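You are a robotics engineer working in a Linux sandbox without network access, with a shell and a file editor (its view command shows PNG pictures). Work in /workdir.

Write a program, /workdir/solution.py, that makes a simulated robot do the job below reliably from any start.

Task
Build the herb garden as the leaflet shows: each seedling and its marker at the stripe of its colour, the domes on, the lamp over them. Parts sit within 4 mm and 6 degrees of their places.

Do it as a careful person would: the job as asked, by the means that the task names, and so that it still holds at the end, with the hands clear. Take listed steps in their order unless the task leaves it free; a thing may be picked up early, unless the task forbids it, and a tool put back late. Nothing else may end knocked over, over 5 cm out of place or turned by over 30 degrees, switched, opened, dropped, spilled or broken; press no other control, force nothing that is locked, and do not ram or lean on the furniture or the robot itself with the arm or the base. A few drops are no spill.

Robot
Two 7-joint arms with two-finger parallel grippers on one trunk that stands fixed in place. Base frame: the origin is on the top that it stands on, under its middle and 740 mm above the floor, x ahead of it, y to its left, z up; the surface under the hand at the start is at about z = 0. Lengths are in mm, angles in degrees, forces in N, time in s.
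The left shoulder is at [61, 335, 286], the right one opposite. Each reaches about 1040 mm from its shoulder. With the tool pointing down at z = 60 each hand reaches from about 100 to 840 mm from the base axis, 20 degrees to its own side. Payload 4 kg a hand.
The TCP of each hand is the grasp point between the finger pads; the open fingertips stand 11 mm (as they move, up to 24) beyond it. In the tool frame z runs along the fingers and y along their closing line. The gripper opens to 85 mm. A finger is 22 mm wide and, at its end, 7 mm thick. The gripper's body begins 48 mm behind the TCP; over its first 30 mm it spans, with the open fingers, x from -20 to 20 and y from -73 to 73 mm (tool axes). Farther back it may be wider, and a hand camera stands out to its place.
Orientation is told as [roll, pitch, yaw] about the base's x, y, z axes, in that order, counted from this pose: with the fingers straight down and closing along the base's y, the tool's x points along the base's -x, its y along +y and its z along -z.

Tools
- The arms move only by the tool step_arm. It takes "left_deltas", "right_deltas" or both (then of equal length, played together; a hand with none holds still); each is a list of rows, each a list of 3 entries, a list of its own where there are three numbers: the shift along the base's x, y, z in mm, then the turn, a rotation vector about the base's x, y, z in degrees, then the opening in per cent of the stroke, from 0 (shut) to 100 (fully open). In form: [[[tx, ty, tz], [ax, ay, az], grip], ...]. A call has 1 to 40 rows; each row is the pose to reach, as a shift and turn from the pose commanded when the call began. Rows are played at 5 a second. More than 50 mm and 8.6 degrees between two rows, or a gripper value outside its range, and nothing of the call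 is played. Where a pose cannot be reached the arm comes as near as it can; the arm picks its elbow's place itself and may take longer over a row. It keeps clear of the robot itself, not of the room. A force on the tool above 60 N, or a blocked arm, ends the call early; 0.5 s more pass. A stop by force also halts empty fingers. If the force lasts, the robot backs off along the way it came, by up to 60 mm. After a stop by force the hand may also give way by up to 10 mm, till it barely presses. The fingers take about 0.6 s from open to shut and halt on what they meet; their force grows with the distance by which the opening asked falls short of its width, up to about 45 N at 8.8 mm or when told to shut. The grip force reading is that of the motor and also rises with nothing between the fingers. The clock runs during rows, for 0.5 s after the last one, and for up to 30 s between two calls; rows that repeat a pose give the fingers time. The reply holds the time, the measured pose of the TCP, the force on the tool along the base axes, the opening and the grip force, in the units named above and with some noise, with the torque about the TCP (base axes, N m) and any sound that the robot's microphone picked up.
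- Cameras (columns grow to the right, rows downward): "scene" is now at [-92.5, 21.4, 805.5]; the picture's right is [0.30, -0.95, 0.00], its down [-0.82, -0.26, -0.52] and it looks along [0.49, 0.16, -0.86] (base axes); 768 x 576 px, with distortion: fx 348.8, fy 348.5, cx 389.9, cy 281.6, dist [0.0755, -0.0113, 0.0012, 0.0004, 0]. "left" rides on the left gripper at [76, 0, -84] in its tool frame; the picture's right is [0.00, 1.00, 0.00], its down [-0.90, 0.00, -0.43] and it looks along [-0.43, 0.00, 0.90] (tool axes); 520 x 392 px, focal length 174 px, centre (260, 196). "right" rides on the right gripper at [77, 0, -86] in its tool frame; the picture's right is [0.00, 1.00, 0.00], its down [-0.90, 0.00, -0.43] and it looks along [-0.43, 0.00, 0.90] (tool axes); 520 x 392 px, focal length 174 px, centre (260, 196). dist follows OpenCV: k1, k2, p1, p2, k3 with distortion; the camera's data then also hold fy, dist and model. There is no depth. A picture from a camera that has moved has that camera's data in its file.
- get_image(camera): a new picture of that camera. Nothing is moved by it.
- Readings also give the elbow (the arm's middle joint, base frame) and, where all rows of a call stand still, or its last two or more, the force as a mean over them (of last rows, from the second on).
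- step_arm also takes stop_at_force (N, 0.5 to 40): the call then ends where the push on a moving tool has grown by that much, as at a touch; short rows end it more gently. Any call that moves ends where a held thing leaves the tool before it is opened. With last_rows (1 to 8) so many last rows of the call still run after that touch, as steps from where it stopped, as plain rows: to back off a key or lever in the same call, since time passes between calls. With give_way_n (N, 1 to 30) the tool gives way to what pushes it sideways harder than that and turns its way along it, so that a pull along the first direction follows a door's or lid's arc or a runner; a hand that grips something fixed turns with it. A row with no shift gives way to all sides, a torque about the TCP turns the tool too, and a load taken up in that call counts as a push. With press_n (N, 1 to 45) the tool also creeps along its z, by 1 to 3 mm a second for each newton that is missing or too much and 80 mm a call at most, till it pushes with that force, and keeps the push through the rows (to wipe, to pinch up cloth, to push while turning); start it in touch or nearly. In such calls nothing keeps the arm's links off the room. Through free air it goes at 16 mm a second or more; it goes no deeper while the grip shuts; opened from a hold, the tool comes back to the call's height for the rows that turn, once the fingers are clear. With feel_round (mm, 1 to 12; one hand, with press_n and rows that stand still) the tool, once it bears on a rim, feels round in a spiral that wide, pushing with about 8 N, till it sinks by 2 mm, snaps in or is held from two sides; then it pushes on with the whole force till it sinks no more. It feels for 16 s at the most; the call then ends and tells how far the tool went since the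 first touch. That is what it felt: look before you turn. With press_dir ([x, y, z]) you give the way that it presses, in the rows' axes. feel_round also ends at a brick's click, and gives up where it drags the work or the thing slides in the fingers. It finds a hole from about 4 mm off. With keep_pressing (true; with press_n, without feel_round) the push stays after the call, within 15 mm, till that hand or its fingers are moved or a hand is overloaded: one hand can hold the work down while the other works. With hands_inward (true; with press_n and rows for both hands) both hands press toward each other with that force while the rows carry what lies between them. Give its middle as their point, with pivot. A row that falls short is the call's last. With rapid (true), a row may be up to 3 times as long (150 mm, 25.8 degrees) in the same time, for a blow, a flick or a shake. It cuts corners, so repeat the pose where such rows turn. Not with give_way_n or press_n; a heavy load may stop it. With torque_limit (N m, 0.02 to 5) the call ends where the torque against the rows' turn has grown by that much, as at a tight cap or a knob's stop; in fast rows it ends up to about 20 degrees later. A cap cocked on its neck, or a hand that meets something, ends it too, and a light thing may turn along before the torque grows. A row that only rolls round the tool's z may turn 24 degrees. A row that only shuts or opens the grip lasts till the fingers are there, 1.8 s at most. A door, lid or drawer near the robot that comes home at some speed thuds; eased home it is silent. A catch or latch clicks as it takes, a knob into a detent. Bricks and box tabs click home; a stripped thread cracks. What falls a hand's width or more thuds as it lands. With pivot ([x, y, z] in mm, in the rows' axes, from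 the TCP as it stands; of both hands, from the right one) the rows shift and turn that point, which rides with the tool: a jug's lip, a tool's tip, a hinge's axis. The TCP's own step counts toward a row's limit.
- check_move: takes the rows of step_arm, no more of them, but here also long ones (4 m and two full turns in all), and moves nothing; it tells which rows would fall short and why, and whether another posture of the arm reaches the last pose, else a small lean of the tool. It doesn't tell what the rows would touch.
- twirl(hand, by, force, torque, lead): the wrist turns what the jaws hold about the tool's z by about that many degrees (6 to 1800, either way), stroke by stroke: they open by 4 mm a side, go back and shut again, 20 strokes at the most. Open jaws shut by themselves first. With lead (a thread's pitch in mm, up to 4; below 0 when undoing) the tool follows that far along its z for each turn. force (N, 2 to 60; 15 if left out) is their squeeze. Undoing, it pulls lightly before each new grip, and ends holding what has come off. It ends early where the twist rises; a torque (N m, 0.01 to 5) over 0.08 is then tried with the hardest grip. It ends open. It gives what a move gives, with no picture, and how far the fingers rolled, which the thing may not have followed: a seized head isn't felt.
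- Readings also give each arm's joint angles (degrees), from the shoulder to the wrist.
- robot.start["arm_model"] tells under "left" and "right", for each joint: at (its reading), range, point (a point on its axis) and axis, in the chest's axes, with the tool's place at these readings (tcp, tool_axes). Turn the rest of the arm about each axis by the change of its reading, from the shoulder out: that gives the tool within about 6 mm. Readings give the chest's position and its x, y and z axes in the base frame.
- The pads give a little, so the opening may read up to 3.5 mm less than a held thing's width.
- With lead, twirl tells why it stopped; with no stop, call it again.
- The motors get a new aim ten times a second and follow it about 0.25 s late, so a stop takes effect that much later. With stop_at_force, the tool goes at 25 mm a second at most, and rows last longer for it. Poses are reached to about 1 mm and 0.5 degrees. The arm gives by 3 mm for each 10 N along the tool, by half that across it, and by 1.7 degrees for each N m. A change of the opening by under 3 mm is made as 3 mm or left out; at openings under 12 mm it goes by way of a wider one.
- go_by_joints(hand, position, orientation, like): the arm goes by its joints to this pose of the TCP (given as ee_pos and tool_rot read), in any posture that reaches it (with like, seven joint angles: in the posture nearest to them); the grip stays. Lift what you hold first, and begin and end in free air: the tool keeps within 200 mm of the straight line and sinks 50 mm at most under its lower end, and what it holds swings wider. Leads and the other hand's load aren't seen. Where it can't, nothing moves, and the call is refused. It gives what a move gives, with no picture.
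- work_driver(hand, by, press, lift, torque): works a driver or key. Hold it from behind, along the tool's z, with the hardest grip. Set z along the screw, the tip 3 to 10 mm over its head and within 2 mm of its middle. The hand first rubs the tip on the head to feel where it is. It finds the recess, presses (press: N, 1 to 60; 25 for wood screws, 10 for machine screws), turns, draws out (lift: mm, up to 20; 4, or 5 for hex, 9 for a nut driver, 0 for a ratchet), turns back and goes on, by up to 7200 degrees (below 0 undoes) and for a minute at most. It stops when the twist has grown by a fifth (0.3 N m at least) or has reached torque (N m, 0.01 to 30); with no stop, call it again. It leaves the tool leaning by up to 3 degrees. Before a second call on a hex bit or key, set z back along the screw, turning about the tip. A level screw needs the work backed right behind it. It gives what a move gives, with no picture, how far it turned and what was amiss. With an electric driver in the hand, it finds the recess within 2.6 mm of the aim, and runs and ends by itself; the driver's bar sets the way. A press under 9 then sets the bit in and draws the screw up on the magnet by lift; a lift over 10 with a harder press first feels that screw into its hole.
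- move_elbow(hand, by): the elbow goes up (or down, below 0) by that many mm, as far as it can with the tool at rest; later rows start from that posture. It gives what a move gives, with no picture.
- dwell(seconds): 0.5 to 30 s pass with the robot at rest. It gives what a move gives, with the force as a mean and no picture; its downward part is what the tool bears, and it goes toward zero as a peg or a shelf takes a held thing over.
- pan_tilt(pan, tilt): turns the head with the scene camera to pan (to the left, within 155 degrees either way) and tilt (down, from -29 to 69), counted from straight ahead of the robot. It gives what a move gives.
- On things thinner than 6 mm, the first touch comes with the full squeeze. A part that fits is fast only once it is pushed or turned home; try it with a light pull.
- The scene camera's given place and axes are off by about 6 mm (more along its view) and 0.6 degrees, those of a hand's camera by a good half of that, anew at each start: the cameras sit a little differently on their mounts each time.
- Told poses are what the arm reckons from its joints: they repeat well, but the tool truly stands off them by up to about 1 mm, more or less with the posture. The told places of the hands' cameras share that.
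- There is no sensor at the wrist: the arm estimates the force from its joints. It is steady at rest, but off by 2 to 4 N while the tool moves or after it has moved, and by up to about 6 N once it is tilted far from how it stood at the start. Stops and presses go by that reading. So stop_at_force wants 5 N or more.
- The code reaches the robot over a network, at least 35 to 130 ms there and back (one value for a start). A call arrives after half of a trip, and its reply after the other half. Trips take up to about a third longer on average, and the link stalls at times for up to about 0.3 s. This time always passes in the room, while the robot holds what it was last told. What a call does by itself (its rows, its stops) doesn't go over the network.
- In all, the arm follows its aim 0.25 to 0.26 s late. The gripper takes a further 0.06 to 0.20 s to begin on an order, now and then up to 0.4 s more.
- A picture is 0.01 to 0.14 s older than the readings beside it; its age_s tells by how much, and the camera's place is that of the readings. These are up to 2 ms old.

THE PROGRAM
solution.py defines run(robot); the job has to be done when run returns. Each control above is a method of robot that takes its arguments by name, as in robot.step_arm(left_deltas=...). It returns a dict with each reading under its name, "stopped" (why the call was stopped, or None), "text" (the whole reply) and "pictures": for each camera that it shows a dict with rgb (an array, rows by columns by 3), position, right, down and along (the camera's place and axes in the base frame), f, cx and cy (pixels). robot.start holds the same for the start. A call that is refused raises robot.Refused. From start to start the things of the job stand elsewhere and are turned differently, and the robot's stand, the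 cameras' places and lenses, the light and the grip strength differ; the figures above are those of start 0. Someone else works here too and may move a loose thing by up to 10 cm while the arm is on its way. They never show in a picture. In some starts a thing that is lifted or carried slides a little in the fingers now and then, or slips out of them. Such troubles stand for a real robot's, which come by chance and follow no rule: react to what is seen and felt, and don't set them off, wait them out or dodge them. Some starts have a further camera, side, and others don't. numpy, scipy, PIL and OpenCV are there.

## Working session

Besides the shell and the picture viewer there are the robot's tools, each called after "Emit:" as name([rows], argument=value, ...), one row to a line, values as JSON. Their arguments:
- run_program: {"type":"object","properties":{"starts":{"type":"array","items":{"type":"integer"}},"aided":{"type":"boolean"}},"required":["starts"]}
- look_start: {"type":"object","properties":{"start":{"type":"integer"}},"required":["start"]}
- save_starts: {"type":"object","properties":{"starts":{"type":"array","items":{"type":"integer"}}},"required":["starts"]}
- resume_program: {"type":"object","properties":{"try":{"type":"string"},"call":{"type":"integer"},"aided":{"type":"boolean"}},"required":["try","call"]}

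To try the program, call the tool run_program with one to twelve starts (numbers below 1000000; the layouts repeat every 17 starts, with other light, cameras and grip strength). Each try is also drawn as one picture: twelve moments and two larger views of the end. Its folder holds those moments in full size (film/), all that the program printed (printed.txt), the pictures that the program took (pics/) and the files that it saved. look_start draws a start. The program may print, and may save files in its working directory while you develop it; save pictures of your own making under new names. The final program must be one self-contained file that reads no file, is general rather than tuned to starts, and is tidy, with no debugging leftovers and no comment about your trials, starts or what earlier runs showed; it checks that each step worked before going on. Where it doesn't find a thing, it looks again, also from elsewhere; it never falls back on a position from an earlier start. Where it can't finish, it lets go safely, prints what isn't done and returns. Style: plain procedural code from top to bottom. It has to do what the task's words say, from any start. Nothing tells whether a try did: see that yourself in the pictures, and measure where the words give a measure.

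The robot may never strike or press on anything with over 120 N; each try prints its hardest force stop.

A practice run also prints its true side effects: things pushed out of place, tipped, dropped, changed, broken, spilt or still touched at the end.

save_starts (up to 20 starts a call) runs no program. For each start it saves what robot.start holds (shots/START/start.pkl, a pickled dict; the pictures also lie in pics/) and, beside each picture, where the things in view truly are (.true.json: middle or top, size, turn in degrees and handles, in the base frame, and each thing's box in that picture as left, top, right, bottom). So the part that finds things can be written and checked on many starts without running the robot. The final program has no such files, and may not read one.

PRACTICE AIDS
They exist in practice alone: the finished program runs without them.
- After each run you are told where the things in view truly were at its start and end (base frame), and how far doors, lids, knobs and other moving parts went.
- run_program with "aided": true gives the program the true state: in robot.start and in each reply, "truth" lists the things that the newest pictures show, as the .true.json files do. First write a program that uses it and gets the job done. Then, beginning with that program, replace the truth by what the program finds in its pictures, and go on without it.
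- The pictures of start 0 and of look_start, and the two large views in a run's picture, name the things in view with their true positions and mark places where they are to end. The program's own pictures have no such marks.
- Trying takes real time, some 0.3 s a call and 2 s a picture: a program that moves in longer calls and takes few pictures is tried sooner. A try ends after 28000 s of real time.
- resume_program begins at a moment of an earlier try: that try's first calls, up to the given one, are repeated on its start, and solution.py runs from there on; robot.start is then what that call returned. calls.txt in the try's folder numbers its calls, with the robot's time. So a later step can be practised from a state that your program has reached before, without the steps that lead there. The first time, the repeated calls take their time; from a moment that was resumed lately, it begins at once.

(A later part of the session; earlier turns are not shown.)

Emit:
run_program(starts=[246,247,248,250,251,252,253,254,256,257,258,260])

```text
start 246: the program ran to its end; ended at 691 s after 414 calls; force stops 0; side effects: none; picture: runs/034_start246/film.png
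truly, at the start (base frame, mm): herb garden tank middle [332.0, 80.0, 31.0], turned -90.0 degrees; water level float middle [334.0, 277.0, 37.0], turned 105.0 degrees; planting deck middle [251.0, 466.0, 11.0], turned -111.0 degrees; wick pot middle [208.0, -352.0, 26.0], turned -67.0 degrees; basil seedling middle [396.0, -285.0, 40.0], turned 37.0 degrees; basil marker middle [408.0, 292.0, 33.0], turned -87.0 degrees; seedling dome middle [397.0, -182.0, 30.0], turned 31.0 degrees; wick pot middle [187.0, -69.0, 26.0], turned 114.0 degrees; thyme seedling middle [440.0, -401.0, 40.0], turned -168.0 degrees; thyme marker middle [402.0, 396.0, 33.0], turned -87.0 degrees; seedling dome middle [499.0, -129.0, 30.0], turned 147.0 degrees; wick pot middle [311.0, -301.0, 26.0], turned -76.0 degrees; chives seedling middle [281.0, -102.0, 40.0], turned -118.0 degrees; chives marker middle [405.0, 344.0, 33.0], turned -87.0 degrees; seedling dome middle [552.0, -261.0, 30.0], turned -95.0 degrees; lamp post middle [399.0, 446.0, 101.0], turned -87.0 degrees
truly, at the end (base frame, mm): herb garden tank middle [332.0, 80.0, 31.0], turned -90.0 degrees; planting deck middle [320.0, 81.0, 63.0], turned -90.0 degrees; wick pot middle [332.0, 81.0, 46.0], turned -52.0 degrees; basil seedling middle [332.0, 161.0, 64.0], turned 97.0 degrees; basil marker middle [277.0, 161.0, 61.0], turned -90.0 degrees; seedling dome middle [333.0, 160.0, 91.0], turned 60.0 degrees; wick pot middle [332.0, 1.0, 46.0], turned 144.0 degrees; thyme seedling middle [332.0, 81.0, 64.0], turned -101.0 degrees; thyme marker middle [278.0, 81.0, 61.0], turned -90.0 degrees; seedling dome middle [332.0, 81.0, 91.0], turned -173.0 degrees; wick pot middle [333.0, 161.0, 46.0], turned -130.0 degrees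; chives seedling middle [331.0, 1.0, 64.0], turned -119.0 degrees; chives marker middle [278.0, 1.0, 61.0], turned -90.0 degrees; seedling dome middle [332.0, 2.0, 91.0], turned -56.0 degrees; lamp post middle [393.0, 80.0, 115.0], turned 180.0 degrees; grow lamp head middle [357.0, 80.0, 200.0], turned -90.0 degrees
The herb garden is built.
== end t 691 wall 1286

start 247: the program ran to its end; ended at 700 s after 419 calls; force stops 0; side effects: none; picture: runs/034_start247/film.png
truly, at the start (base frame, mm): herb garden tank middle [311.0, -183.0, 31.0], turned -95.0 degrees; water level float middle [558.0, 4.0, 37.0], turned -108.0 degrees; planting deck middle [232.0, 143.0, 11.0], turned 47.0 degrees; wick pot middle [201.0, -395.0, 26.0], turned 159.0 degrees; basil seedling middle [323.0, -514.0, 40.0], turned 120.0 degrees; basil marker middle [453.0, 44.0, 33.0], turned -89.0 degrees; seedling dome middle [522.0, -368.0, 30.0], turned 110.0 degrees; wick pot middle [576.0, -578.0, 26.0], turned -180.0 degrees; thyme seedling middle [347.0, -586.0, 40.0], turned -99.0 degrees; thyme marker middle [452.0, 148.0, 33.0], turned -89.0 degrees; seedling dome middle [443.0, -527.0, 30.0], turned -32.0 degrees; chives seedling middle [348.0, -382.0, 40.0], turned -111.0 degrees; chives marker middle [452.0, 96.0, 33.0], turned -89.0 degrees; seedling dome middle [484.0, -647.0, 30.0], turned 85.0 degrees; lamp post middle [451.0, 198.0, 101.0], turned -89.0 degrees; grow lamp head middle [491.0, -173.0, 13.0], turned -84.0 degrees
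truly, at the end (base frame, mm): herb garden tank middle [311.0, -182.0, 31.0], turned -95.0 degrees; water level float middle [324.0, -302.0, 45.0], turned 154.0 degrees; planting deck middle [298.0, -180.0, 63.0], turned -95.0 degrees; wick pot middle [311.0, -181.0, 46.0], turned -147.0 degrees; basil seedling middle [318.0, -101.0, 64.0], turned -165.0 degrees; basil marker middle [264.0, -97.0, 61.0], turned 85.0 degrees; seedling dome middle [311.0, -182.0, 91.0], turned 149.0 degrees; wick pot middle [318.0, -101.0, 46.0], turned -103.0 degrees; thyme seedling middle [310.0, -182.0, 64.0], turned -20.0 degrees; thyme marker middle [256.0, -177.0, 61.0], turned 85.0 degrees; seedling dome middle [318.0, -102.0, 91.0], turned 40.0 degrees; wick pot middle [303.0, -261.0, 46.0], turned -176.0 degrees; chives seedling middle [303.0, -261.0, 64.0], turned -90.0 degrees; chives marker middle [249.0, -256.0, 61.0], turned 85.0 degrees; seedling dome middle [303.0, -262.0, 91.0], turned -145.0 degrees; lamp post middle [371.0, -188.0, 115.0], turned -95.0 degrees
pot 3: it is not between the fingers
The herb garden is built.
== end t 700 wall 1331

start 248: the program ran to its end; ended at 384 s after 180 calls; force stops 0; side effects: none; picture: runs/034_start248/film.png
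truly, at the start (base frame, mm): herb garden tank middle [331.0, 173.0, 31.0], turned -94.0 degrees; water level float middle [127.0, 454.0, 37.0], turned -7.0 degrees; planting deck middle [322.0, 487.0, 11.0], turned -98.0 degrees; wick pot middle [141.0, 21.0, 26.0], turned -160.0 degrees; basil seedling middle [388.0, -85.0, 40.0], turned 8.0 degrees; basil marker middle [527.0, 449.0, 33.0], turned -68.0 degrees; seedling dome middle [515.0, -28.0, 30.0], turned -89.0 degrees; wick pot middle [133.0, -127.0, 26.0], turned 176.0 degrees; thyme seedling middle [281.0, -119.0, 40.0], turned 97.0 degrees; thyme marker middle [488.0, 545.0, 33.0], turned -68.0 degrees; seedling dome middle [490.0, -125.0, 30.0], turned -15.0 degrees; wick pot middle [229.0, -219.0, 26.0], turned 108.0 degrees; chives seedling middle [283.0, -31.0, 40.0], turned -77.0 degrees; chives marker middle [507.0, 497.0, 33.0], turned -68.0 degrees; seedling dome middle [353.0, -202.0, 30.0], turned 134.0 degrees; lamp post middle [469.0, 592.0, 101.0], turned -68.0 degrees
truly, at the end (base frame, mm): herb garden tank middle [331.0, 173.0, 31.0], turned -94.0 degrees; water level float middle [165.0, 437.0, 9.0], turned 93.0 degrees; planting deck middle [322.0, 487.0, 11.0], turned -98.0 degrees; wick pot middle [141.0, 21.0, 26.0], turned -160.0 degrees; basil seedling middle [388.0, -85.0, 40.0], turned 8.0 degrees; basil marker middle [527.0, 449.0, 33.0], turned -68.0 degrees; seedling dome middle [515.0, -28.0, 30.0], turned -89.0 degrees; wick pot middle [133.0, -127.0, 26.0], turned 176.0 degrees; thyme seedling middle [281.0, -119.0, 40.0], turned 97.0 degrees; thyme marker middle [488.0, 545.0, 33.0], turned -68.0 degrees; seedling dome middle [490.0, -125.0, 30.0], turned -15.0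 degrees; wick pot middle [229.0, -219.0, 26.0], turned 108.0 degrees; chives seedling middle [283.0, -31.0, 40.0], turned -77.0 degrees; chives marker middle [507.0, 497.0, 33.0], turned -68.0 degrees; seedling dome middle [353.0, -202.0, 30.0], turned 134.0 degrees; lamp post middle [469.0, 592.0, 101.0], turned -68.0 degrees
float: it has slipped out of the fingers
float: it is no longer where it was
float: it is no longer where it was
float: it is no longer where it was
float: it is no longer where it was
float: it is no longer where it was
float: it is no longer where it was
float: it is no longer where it was
float: it is not between the fingers
float: it, or something beside it, is not where it was first seen
The herb garden is not finished: not done: float, deck, pot 1, pot 2, pot 3, basil seedling, thyme seedling, chives seedling, basil marker, thyme marker, chives marker, dome 1, dome 2, dome 3, post, lamp
== end t 384 wall 734

start 250: the program ran to its end; ended at 672 s after 416 calls; force stops 0; side effects: none; picture: runs/034_start250/film.png
truly, at the start (base frame, mm): herb garden tank middle [338.0, 203.0, 31.0], turned -85.0 degrees; water level float middle [174.0, 228.0, 37.0], turned 156.0 degrees; planting deck middle [229.0, 565.0, 11.0], turned 22.0 degrees; wick pot middle [106.0, 55.0, 26.0], turned 151.0 degrees; basil seedling middle [275.0, -113.0, 40.0], turned -151.0 degrees; basil marker middle [508.0, 379.0, 33.0], turned -79.0 degrees; seedling dome middle [501.0, 28.0, 30.0], turned -56.0 degrees; wick pot middle [359.0, -271.0, 26.0], turned -92.0 degrees; thyme seedling middle [405.0, -94.0, 40.0], turned 138.0 degrees; thyme marker middle [487.0, 481.0, 33.0], turned -79.0 degrees; seedling dome middle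 [522.0, -65.0, 30.0], turned 114.0 degrees; wick pot middle [251.0, -270.0, 26.0], turned 22.0 degrees; chives seedling middle [349.0, 8.0, 40.0], turned -107.0 degrees; chives marker middle [498.0, 430.0, 33.0], turned -79.0 degrees; seedling dome middle [532.0, -245.0, 30.0], turned 167.0 degrees; lamp post middle [477.0, 530.0, 101.0], turned -79.0 degrees
truly, at the end (base frame, mm): herb garden tank middle [338.0, 203.0, 31.0], turned -85.0 degrees; planting deck middle [325.0, 203.0, 63.0], turned -85.0 degrees; wick pot middle [343.0, 124.0, 46.0], turned 156.0 degrees; basil seedling middle [331.0, 284.0, 64.0], turned -102.0 degrees; basil marker middle [277.0, 279.0, 61.0], turned -85.0 degrees; seedling dome middle [332.0, 283.0, 91.0], turned -39.0 degrees; wick pot middle [337.0, 204.0, 46.0], turned -46.0 degrees; thyme seedling middle [338.0, 204.0, 64.0], turned 171.0 degrees; thyme marker middle [284.0, 199.0, 61.0], turned -85.0 degrees; seedling dome middle [337.0, 203.0, 91.0], turned 125.0 degrees; wick pot middle [331.0, 283.0, 46.0], turned -1.0 degrees; chives seedling middle [344.0, 124.0, 64.0], turned -102.0 degrees; chives marker middle [290.0, 120.0, 61.0], turned -86.0 degrees; seedling dome middle [343.0, 125.0, 91.0], turned -140.0 degrees; lamp post middle [398.0, 207.0, 115.0], turned -85.0 degrees; grow lamp head middle [363.0, 204.0, 200.0], turned -85.0 degrees
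The herb garden is built.
== end t 672 wall 1277

start 251: the program ran to its end; ended at 717 s after 411 calls; force stops 0; side effects: none; picture: runs/034_start251/film.png
truly, at the start (base frame, mm): herb garden tank middle [296.0, 95.0, 31.0], turned -96.0 degrees; water level float middle [613.0, 478.0, 37.0], turned 8.0 degrees; planting deck middle [296.0, 477.0, 11.0], turned -113.0 degrees; wick pot middle [153.0, -240.0, 26.0], turned 14.0 degrees; basil seedling middle [335.0, -211.0, 40.0], turned 84.0 degrees; basil marker middle [480.0, 292.0, 33.0], turned -84.0 degrees; seedling dome middle [463.0, -121.0, 30.0], turned 73.0 degrees; wick pot middle [314.0, -123.0, 26.0], turned -56.0 degrees; thyme seedling middle [424.0, -265.0, 40.0], turned -67.0 degrees; thyme marker middle [469.0, 395.0, 33.0], turned -84.0 degrees; seedling dome middle [570.0, -249.0, 30.0], turned -82.0 degrees; wick pot middle [518.0, -403.0, 26.0], turned 24.0 degrees; chives seedling middle [489.0, -42.0, 40.0], turned 69.0 degrees; chives marker middle [475.0, 344.0, 33.0], turned -84.0 degrees; seedling dome middle [345.0, -398.0, 30.0], turned -139.0 degrees; lamp post middle [464.0, 445.0, 101.0], turned -84.0 degrees
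truly, at the end (base frame, mm): herb garden tank middle [296.0, 95.0, 31.0], turned -96.0 degrees; water level float middle [307.0, -25.0, 45.0], turned -71.0 degrees; planting deck middle [283.0, 97.0, 63.0], turned -97.0 degrees; wick pot middle [304.0, 176.0, 46.0], turned 19.0 degrees; basil seedling middle [305.0, 176.0, 64.0], turned 128.0 degrees; basil marker middle [252.0, 182.0, 61.0], turned -96.0 degrees; seedling dome middle [305.0, 175.0, 91.0], turned 86.0 degrees; wick pot middle [295.0, 96.0, 46.0], turned -36.0 degrees; thyme seedling middle [296.0, 96.0, 64.0], turned -12.0 degrees; thyme marker middle [242.0, 102.0, 61.0], turned -97.0 degrees; seedling dome middle [295.0, 97.0, 91.0], turned -29.0 degrees; wick pot middle [286.0, 16.0, 46.0], turned 88.0 degrees; chives seedling middle [286.0, 15.0, 64.0], turned 88.0 degrees; chives marker middle [233.0, 22.0, 61.0], turned -97.0 degrees; seedling dome middle [287.0, 16.0, 91.0], turned -80.0 degrees; lamp post middle [356.0, 88.0, 115.0], turned -96.0 degrees
The herb garden is built.
== end t 717 wall 1325

start 252: the program ran to its end; ended at 791 s after 459 calls; force stops 0; side effects: none; picture: runs/034_start252/film.png
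truly, at the start (base frame, mm): herb garden tank middle [291.0, -133.0, 31.0], turned -89.0 degrees; water level float middle [86.0, 178.0, 37.0], turned -119.0 degrees; planting deck middle [263.0, 180.0, 11.0], turned -89.0 degrees; wick pot middle [99.0, -41.0, 26.0], turned 24.0 degrees; basil seedling middle [237.0, -380.0, 40.0], turned -12.0 degrees; basil marker middle [405.0, 168.0, 33.0], turned -105.0 degrees; seedling dome middle [424.0, -274.0, 30.0], turned 106.0 degrees; wick pot middle [627.0, -463.0, 26.0], turned -158.0 degrees; thyme seedling middle [308.0, -419.0, 40.0], turned -145.0 degrees; thyme marker middle [432.0, 268.0, 33.0], turned -105.0 degrees; seedling dome middle [456.0, -376.0, 30.0], turned -83.0 degrees; wick pot middle [78.0, -185.0, 26.0], turned -78.0 degrees; chives seedling middle [320.0, -347.0, 40.0], turned 131.0 degrees; chives marker middle [418.0, 218.0, 33.0], turned -105.0 degrees; seedling dome middle [372.0, -562.0, 30.0], turned 39.0 degrees; lamp post middle [445.0, 317.0, 101.0], turned -105.0 degrees
truly, at the end (base frame, mm): herb garden tank middle [291.0, -133.0, 31.0], turned -89.0 degrees; water level float middle [316.0, -250.0, 45.0], turned -169.0 degrees; planting deck middle [279.0, -133.0, 63.0], turned -89.0 degrees; wick pot middle [291.0, -133.0, 46.0], turned 44.0 degrees; basil seedling middle [290.0, -54.0, 64.0], turned 2.0 degrees; basil marker middle [235.0, -54.0, 61.0], turned -89.0 degrees; seedling dome middle [290.0, -52.0, 91.0], turned 145.0 degrees; wick pot middle [292.0, -213.0, 46.0], turned 113.0 degrees; thyme seedling middle [291.0, -133.0, 64.0], turned -87.0 degrees; thyme marker middle [236.0, -134.0, 61.0], turned -89.0 degrees; seedling dome middle [291.0, -132.0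, 91.0], turned -35.0 degrees; wick pot middle [290.0, -53.0, 46.0], turned -43.0 degrees; chives seedling middle [291.0, -213.0, 64.0], turned 140.0 degrees; chives marker middle [238.0, -213.0, 61.0], turned -89.0 degrees; seedling dome middle [292.0, -213.0, 91.0], turned 111.0 degrees; lamp post middle [351.0, -132.0, 115.0], turned -179.0 degrees
pot 3: no hand can take it to its place
pot 3: no hand can take it to its place
pot 3: no hand can take it to its place
lamp: the fingers met something on the way down
The herb garden is built.
== end t 791 wall 1459

start 253: the program ran to its end; ended at 707 s after 418 calls; force stops 0; side effects: none; picture: runs/034_start253/film.png
truly, at the start (base frame, mm): herb garden tank middle [308.0, 84.0, 31.0], turned -93.0 degrees; water level float middle [556.0, 310.0, 37.0], turned -122.0 degrees; planting deck middle [204.0, 404.0, 11.0], turned 82.0 degrees; wick pot middle [165.0, -383.0, 26.0], turned 33.0 degrees; basil seedling middle [243.0, -223.0, 40.0], turned 17.0 degrees; basil marker middle [402.0, 332.0, 33.0], turned -105.0 degrees; seedling dome middle [513.0, -75.0, 30.0], turned -69.0 degrees; wick pot middle [96.0, -16.0, 26.0], turned 171.0 degrees; thyme seedling middle [337.0, -270.0, 40.0], turned 137.0 degrees; thyme marker middle [428.0, 433.0, 33.0], turned -105.0 degrees; seedling dome middle [353.0, -154.0, 30.0], turned 38.0 degrees; wick pot middle [351.0, -371.0, 26.0], turned 161.0 degrees; chives seedling middle [433.0, -54.0, 40.0], turned -85.0 degrees; chives marker middle [415.0, 382.0, 33.0], turned -105.0 degrees; seedling dome middle [481.0, -276.0, 30.0], turned -14.0 degrees; lamp post middle [440.0, 481.0, 101.0], turned -105.0 degrees
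truly, at the end (base frame, mm): herb garden tank middle [308.0, 84.0, 31.0], turned -93.0 degrees; water level float middle [327.0, -34.0, 45.0], turned -170.0 degrees; planting deck middle [296.0, 86.0, 63.0], turned -93.0 degrees; wick pot middle [309.0, 85.0, 46.0], turned 6.0 degrees; basil seedling middle [312.0, 165.0, 64.0], turned 50.0 degrees; basil marker middle [258.0, 167.0, 61.0], turned -93.0 degrees; seedling dome middle [312.0, 164.0, 91.0], turned -64.0 degrees; wick pot middle [305.0, 6.0, 46.0], turned 138.0 degrees; thyme seedling middle [308.0, 85.0, 64.0], turned 180.0 degrees; thyme marker middle [255.0, 87.0, 61.0], turned -93.0 degrees; seedling dome middle [309.0, 86.0, 91.0], turned 60.0 degrees; wick pot middle [312.0, 165.0, 46.0], turned -126.0 degrees; chives seedling middle [305.0, 4.0, 64.0], turned -61.0 degrees; chives marker middle [251.0, 7.0, 61.0], turned -92.0 degrees; seedling dome middle [305.0, 6.0, 91.0], turned 29.0 degrees; lamp post middle [369.0, 81.0, 115.0], turned 177.0 degrees
The herb garden is built.
== end t 707 wall 1278

start 254: the program ran to its end; ended at 732 s after 439 calls; force stops 0; side effects: none; picture: runs/034_start254/film.png
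truly, at the start (base frame, mm): herb garden tank middle [290.0, -194.0, 31.0], turned -80.0 degrees; water level float middle [531.0, 8.0, 37.0], turned 80.0 degrees; planting deck middle [211.0, 118.0, 11.0], turned -45.0 degrees; wick pot middle [248.0, -436.0, 26.0], turned 5.0 degrees; basil seedling middle [341.0, -515.0, 40.0], turned -31.0 degrees; basil marker middle [452.0, 72.0, 33.0], turned -89.0 degrees; seedling dome middle [535.0, -374.0, 30.0], turned -99.0 degrees; wick pot middle [598.0, -509.0, 26.0], turned -147.0 degrees; thyme seedling middle [497.0, -612.0, 40.0], turned -77.0 degrees; thyme marker middle [450.0, 176.0, 33.0], turned -89.0 degrees; seedling dome middle [482.0, -539.0, 30.0], turned -92.0 degrees; wick pot middle [200.0, -572.0, 26.0], turned -31.0 degrees; chives seedling middle [446.0, -383.0, 40.0], turned 107.0 degrees; chives marker middle [451.0, 124.0, 33.0], turned -89.0 degrees; seedling dome middle [574.0, -682.0, 30.0], turned 97.0 degrees; lamp post middle [449.0, 226.0, 101.0], turned -89.0 degrees
truly, at the end (base frame, mm): herb garden tank middle [290.0, -193.0, 31.0], turned -80.0 degrees; water level float middle [334.0, -305.0, 45.0], turned 53.0 degrees; planting deck middle [277.0, -195.0, 63.0], turned -80.0 degrees; wick pot middle [289.0, -193.0, 46.0], turned 62.0 degrees; basil seedling middle [275.0, -114.0, 64.0], turned 45.0 degrees; basil marker middle [222.0, -124.0, 61.0], turned 100.0 degrees; seedling dome middle [289.0, -192.0, 91.0], turned -43.0 degrees; wick pot middle [276.0, -114.0, 46.0], turned -79.0 degrees; thyme seedling middle [289.0, -193.0, 64.0], turned -5.0 degrees; thyme marker middle [236.0, -201.0, 61.0], turned 100.0 degrees; seedling dome middle [276.0, -113.0, 91.0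], turned -21.0 degrees; wick pot middle [304.0, -270.0, 46.0], turned 28.0 degrees; chives seedling middle [304.0, -270.0, 64.0], turned 131.0 degrees; chives marker middle [251.0, -281.0, 61.0], turned -80.0 degrees; seedling dome middle [303.0, -271.0, 91.0], turned 56.0 degrees; lamp post middle [349.0, -182.0, 115.0], turned -170.0 degrees
The herb garden is built.
== end t 732 wall 1346

start 256: the program ran to its end; ended at 702 s after 409 calls; force stops 0; side effects: none; picture: runs/034_start256/film.png
truly, at the start (base frame, mm): herb garden tank middle [264.0, -56.0, 31.0], turned -104.0 degrees; water level float middle [487.0, 355.0, 37.0], turned 94.0 degrees; planting deck middle [200.0, 274.0, 11.0], turned -96.0 degrees; wick pot middle [215.0, -367.0, 26.0], turned -67.0 degrees; basil seedling middle [285.0, -283.0, 40.0], turned -118.0 degrees; basil marker middle [353.0, 212.0, 33.0], turned -117.0 degrees; seedling dome middle [456.0, -214.0, 30.0], turned -97.0 degrees; wick pot middle [586.0, -346.0, 26.0], turned 109.0 degrees; thyme seedling middle [328.0, -396.0, 40.0], turned -28.0 degrees; thyme marker middle [401.0, 305.0, 33.0], turned -117.0 degrees; seedling dome middle [438.0, -328.0, 30.0], turned -83.0 degrees; wick pot middle [554.0, -464.0, 26.0], turned 124.0 degrees; chives seedling middle [353.0, -274.0, 40.0], turned -18.0 degrees; chives marker middle [377.0, 259.0, 33.0], turned -117.0 degrees; seedling dome middle [312.0, -522.0, 30.0], turned -121.0 degrees; lamp post middle [423.0, 349.0, 101.0], turned -117.0 degrees
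truly, at the end (base frame, mm): herb garden tank middle [263.0, -56.0, 31.0], turned -104.0 degrees; water level float middle [256.0, -176.0, 45.0], turned -141.0 degrees; planting deck middle [251.0, -52.0, 63.0], turned -104.0 degrees; wick pot middle [283.0, 22.0, 46.0], turned -59.0 degrees; basil seedling middle [283.0, 22.0, 64.0], turned -100.0 degrees; basil marker middle [230.0, 36.0, 61.0], turned -104.0 degrees; seedling dome middle [263.0, -54.0, 91.0], turned -66.0 degrees; wick pot middle [243.0, -132.0, 46.0], turned -137.0 degrees; thyme seedling middle [263.0, -55.0, 64.0], turned 46.0 degrees; thyme marker middle [210.0, -42.0, 61.0], turned -104.0 degrees; seedling dome middle [282.0, 23.0, 91.0], turned -28.0 degrees; wick pot middle [263.0, -55.0, 46.0], turned -176.0 degrees; chives seedling middle [243.0, -133.0, 64.0], turned 20.0 degrees; chives marker middle [190.0, -119.0, 61.0], turned -105.0 degrees; seedling dome middle [243.0, -132.0, 91.0], turned -31.0 degrees; lamp post middle [322.0, -71.0, 115.0], turned 166.0 degrees
The herb garden is built.
== end t 702 wall 1295

start 257: the program ran to its end; ended at 783 s after 475 calls; force stops 0; side effects: none; picture: runs/034_start257/film.png
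truly, at the start (base frame, mm): herb garden tank middle [190.0, 157.0, 31.0], turned 169.0 degrees; water level float middle [313.0, 22.0, 37.0], turned -166.0 degrees; planting deck middle [144.0, 460.0, 11.0], turned 6.0 degrees; wick pot middle [202.0, -428.0, 26.0], turned -103.0 degrees; basil seedling middle [353.0, -194.0, 40.0], turned -103.0 degrees; basil marker middle [494.0, 345.0, 33.0], turned -118.0 degrees; seedling dome middle [365.0, -100.0, 30.0], turned -72.0 degrees; wick pot middle [216.0, -86.0, 26.0], turned 147.0 degrees; thyme seedling middle [194.0, -211.0, 40.0], turned -118.0 degrees; thyme marker middle [543.0, 436.0, 33.0], turned -118.0 degrees; seedling dome middle [551.0, -216.0, 30.0], turned -108.0 degrees; wick pot middle [516.0, -415.0, 26.0], turned 127.0 degrees; chives seedling middle [119.0, -2.0, 40.0], turned 159.0 degrees; chives marker middle [518.0, 390.0, 33.0], turned -118.0 degrees; seedling dome middle [425.0, -313.0, 30.0], turned 169.0 degrees; lamp post middle [567.0, 480.0, 101.0], turned -118.0 degrees
truly, at the end (base frame, mm): herb garden tank middle [190.0, 157.0, 31.0], turned 169.0 degrees; water level float middle [70.0, 157.0, 45.0], turned -140.0 degrees; planting deck middle [192.0, 170.0, 63.0], turned 169.0 degrees; wick pot middle [112.0, 173.0, 46.0], turned -111.0 degrees; basil seedling middle [269.0, 142.0, 64.0], turned -57.0 degrees; basil marker middle [279.0, 196.0, 61.0], turned -11.0 degrees; seedling dome middle [268.0, 142.0, 91.0], turned -65.0 degrees; wick pot middle [190.0, 158.0, 46.0], turned 167.0 degrees; thyme seedling middle [190.0, 158.0, 64.0], turned 163.0 degrees; thyme marker middle [200.0, 211.0, 61.0], turned -11.0 degrees; seedling dome middle [112.0, 173.0, 91.0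], turned -8.0 degrees; wick pot middle [269.0, 142.0, 46.0], turned -163.0 degrees; chives seedling middle [112.0, 173.0, 64.0], turned 168.0 degrees; chives marker middle [123.0, 227.0, 61.0], turned -11.0 degrees; seedling dome middle [190.0, 157.0, 91.0], turned -119.0 degrees; lamp post middle [178.0, 98.0, 115.0], turned 169.0 degrees
deck: the tank is not where it was
The herb garden is built.
== end t 782 wall 1414

start 258: the program ran to its end; ended at 720 s after 414 calls; force stops 0; side effects: none; picture: runs/034_start258/film.png
truly, at the start (base frame, mm): herb garden tank middle [300.0, -220.0, 31.0], turned 67.0 degrees; water level float middle [480.0, -36.0, 37.0], turned -169.0 degrees; planting deck middle [240.0, 153.0, 11.0], turned -34.0 degrees; wick pot middle [212.0, -454.0, 26.0], turned 44.0 degrees; basil seedling middle [305.0, -490.0, 40.0], turned -180.0 degrees; basil marker middle [446.0, 44.0, 33.0], turned -104.0 degrees; seedling dome middle [480.0, -407.0, 30.0], turned 62.0 degrees; wick pot middle [251.0, -575.0, 26.0], turned -155.0 degrees; thyme seedling middle [390.0, -583.0, 40.0], turned 53.0 degrees; thyme marker middle [471.0, 145.0, 33.0], turned -104.0 degrees; seedling dome middle [536.0, -552.0, 30.0], turned 32.0 degrees; wick pot middle [275.0, -707.0, 26.0], turned 101.0 degrees; chives seedling middle [317.0, -429.0, 40.0], turned -16.0 degrees; chives marker middle [459.0, 95.0, 33.0], turned -104.0 degrees; seedling dome middle [519.0, -715.0, 30.0], turned -163.0 degrees; lamp post middle [484.0, 194.0, 101.0], turned -104.0 degrees
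truly, at the end (base frame, mm): herb garden tank middle [300.0, -220.0, 31.0], turned 67.0 degrees; planting deck middle [312.0, -225.0, 63.0], turned 67.0 degrees; wick pot middle [301.0, -220.0, 46.0], turned 108.0 degrees; basil seedling middle [270.0, -294.0, 64.0], turned -119.0 degrees; basil marker middle [320.0, -316.0, 61.0], turned 67.0 degrees; seedling dome middle [302.0, -220.0, 91.0], turned 103.0 degrees; wick pot middle [271.0, -294.0, 46.0], turned -102.0 degrees; thyme seedling middle [302.0, -220.0, 64.0], turned 125.0 degrees; thyme marker middle [350.0, -242.0, 61.0], turned 67.0 degrees; seedling dome middle [271.0, -294.0, 91.0], turned -167.0 degrees; wick pot middle [332.0, -148.0, 46.0], turned -167.0 degrees; chives seedling middle [333.0, -148.0, 64.0], turned 38.0 degrees; chives marker middle [383.0, -168.0, 61.0], turned -113.0 degrees; seedling dome middle [333.0, -147.0, 91.0], turned -98.0 degrees; lamp post middle [245.0, -196.0, 115.0], turned -113.0 degrees; grow lamp head middle [277.0, -210.0, 200.0], turned 67.0 degrees
The herb garden is built.
== end t 720 wall 1382

start 260: the program ran to its end; ended at 764 s after 427 calls; force stops 0; side effects: none; picture: runs/034_start260/film.png
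truly, at the start (base frame, mm): herb garden tank middle [237.0, -30.0, 31.0], turned -82.0 degrees; water level float middle [-13.0, 177.0, 37.0], turned -41.0 degrees; planting deck middle [198.0, 281.0, 11.0], turned -92.0 degrees; wick pot middle [360.0, -471.0, 26.0], turned -127.0 degrees; basil seedling middle [211.0, -227.0, 40.0], turned -107.0 degrees; basil marker middle [313.0, 238.0, 33.0], turned -94.0 degrees; seedling dome middle [356.0, -232.0, 30.0], turned 110.0 degrees; wick pot middle [23.0, -427.0, 26.0], turned 83.0 degrees; thyme seedling middle [259.0, -378.0, 40.0], turned 79.0 degrees; thyme marker middle [321.0, 342.0, 33.0], turned -94.0 degrees; seedling dome middle [348.0, -330.0, 30.0], turned -95.0 degrees; wick pot middle [50.0, -204.0, 26.0], turned -77.0 degrees; chives seedling middle [231.0, -310.0, 40.0], turned -53.0 degrees; chives marker middle [317.0, 290.0, 33.0], turned -94.0 degrees; seedling dome middle [472.0, -373.0, 30.0], turned 19.0 degrees; lamp post middle [324.0, 392.0, 101.0], turned -94.0 degrees
truly, at the end (base frame, mm): herb garden tank middle [237.0, -30.0, 31.0], turned -82.0 degrees; water level float middle [278.0, -144.0, 45.0], turned -85.0 degrees; planting deck middle [224.0, -31.0, 63.0], turned -82.0 degrees; wick pot middle [236.0, -30.0, 46.0], turned -42.0 degrees; basil seedling middle [224.0, 49.0, 64.0], turned -87.0 degrees; basil marker middle [171.0, 42.0, 61.0], turned -82.0 degrees; seedling dome middle [224.0, 49.0, 91.0], turned 163.0 degrees; wick pot middle [247.0, -108.0, 46.0], turned 118.0 degrees; thyme seedling middle [236.0, -29.0, 64.0], turned 132.0 degrees; thyme marker middle [183.0, -37.0, 61.0], turned -82.0 degrees; seedling dome middle [248.0, -108.0, 91.0], turned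 -57.0 degrees; wick pot middle [224.0, 50.0, 46.0], turned -165.0 degrees; chives seedling middle [247.0, -109.0, 64.0], turned -37.0 degrees; chives marker middle [193.0, -116.0, 61.0], turned -82.0 degrees; seedling dome middle [236.0, -29.0, 91.0], turned 86.0 degrees; lamp post middle [297.0, -21.0, 115.0], turned -172.0 degrees
pot 3: the right hand did not arrive: stopped in row 5 (right hand): the arm was blocked (arm near the robot's body); the commanded pose is now the measured one
pot 3: the right hand did not arrive: stopped in row 3 (right hand): the arm was blocked (arm near the robot's body); the commanded pose is now the measured one
pot 3: the right hand did not arrive: stopped in row 2 (right hand): the arm was blocked (arm near the robot's body); the commanded pose is now the measured one
The herb garden is built.
== end t 764 wall 1384
```

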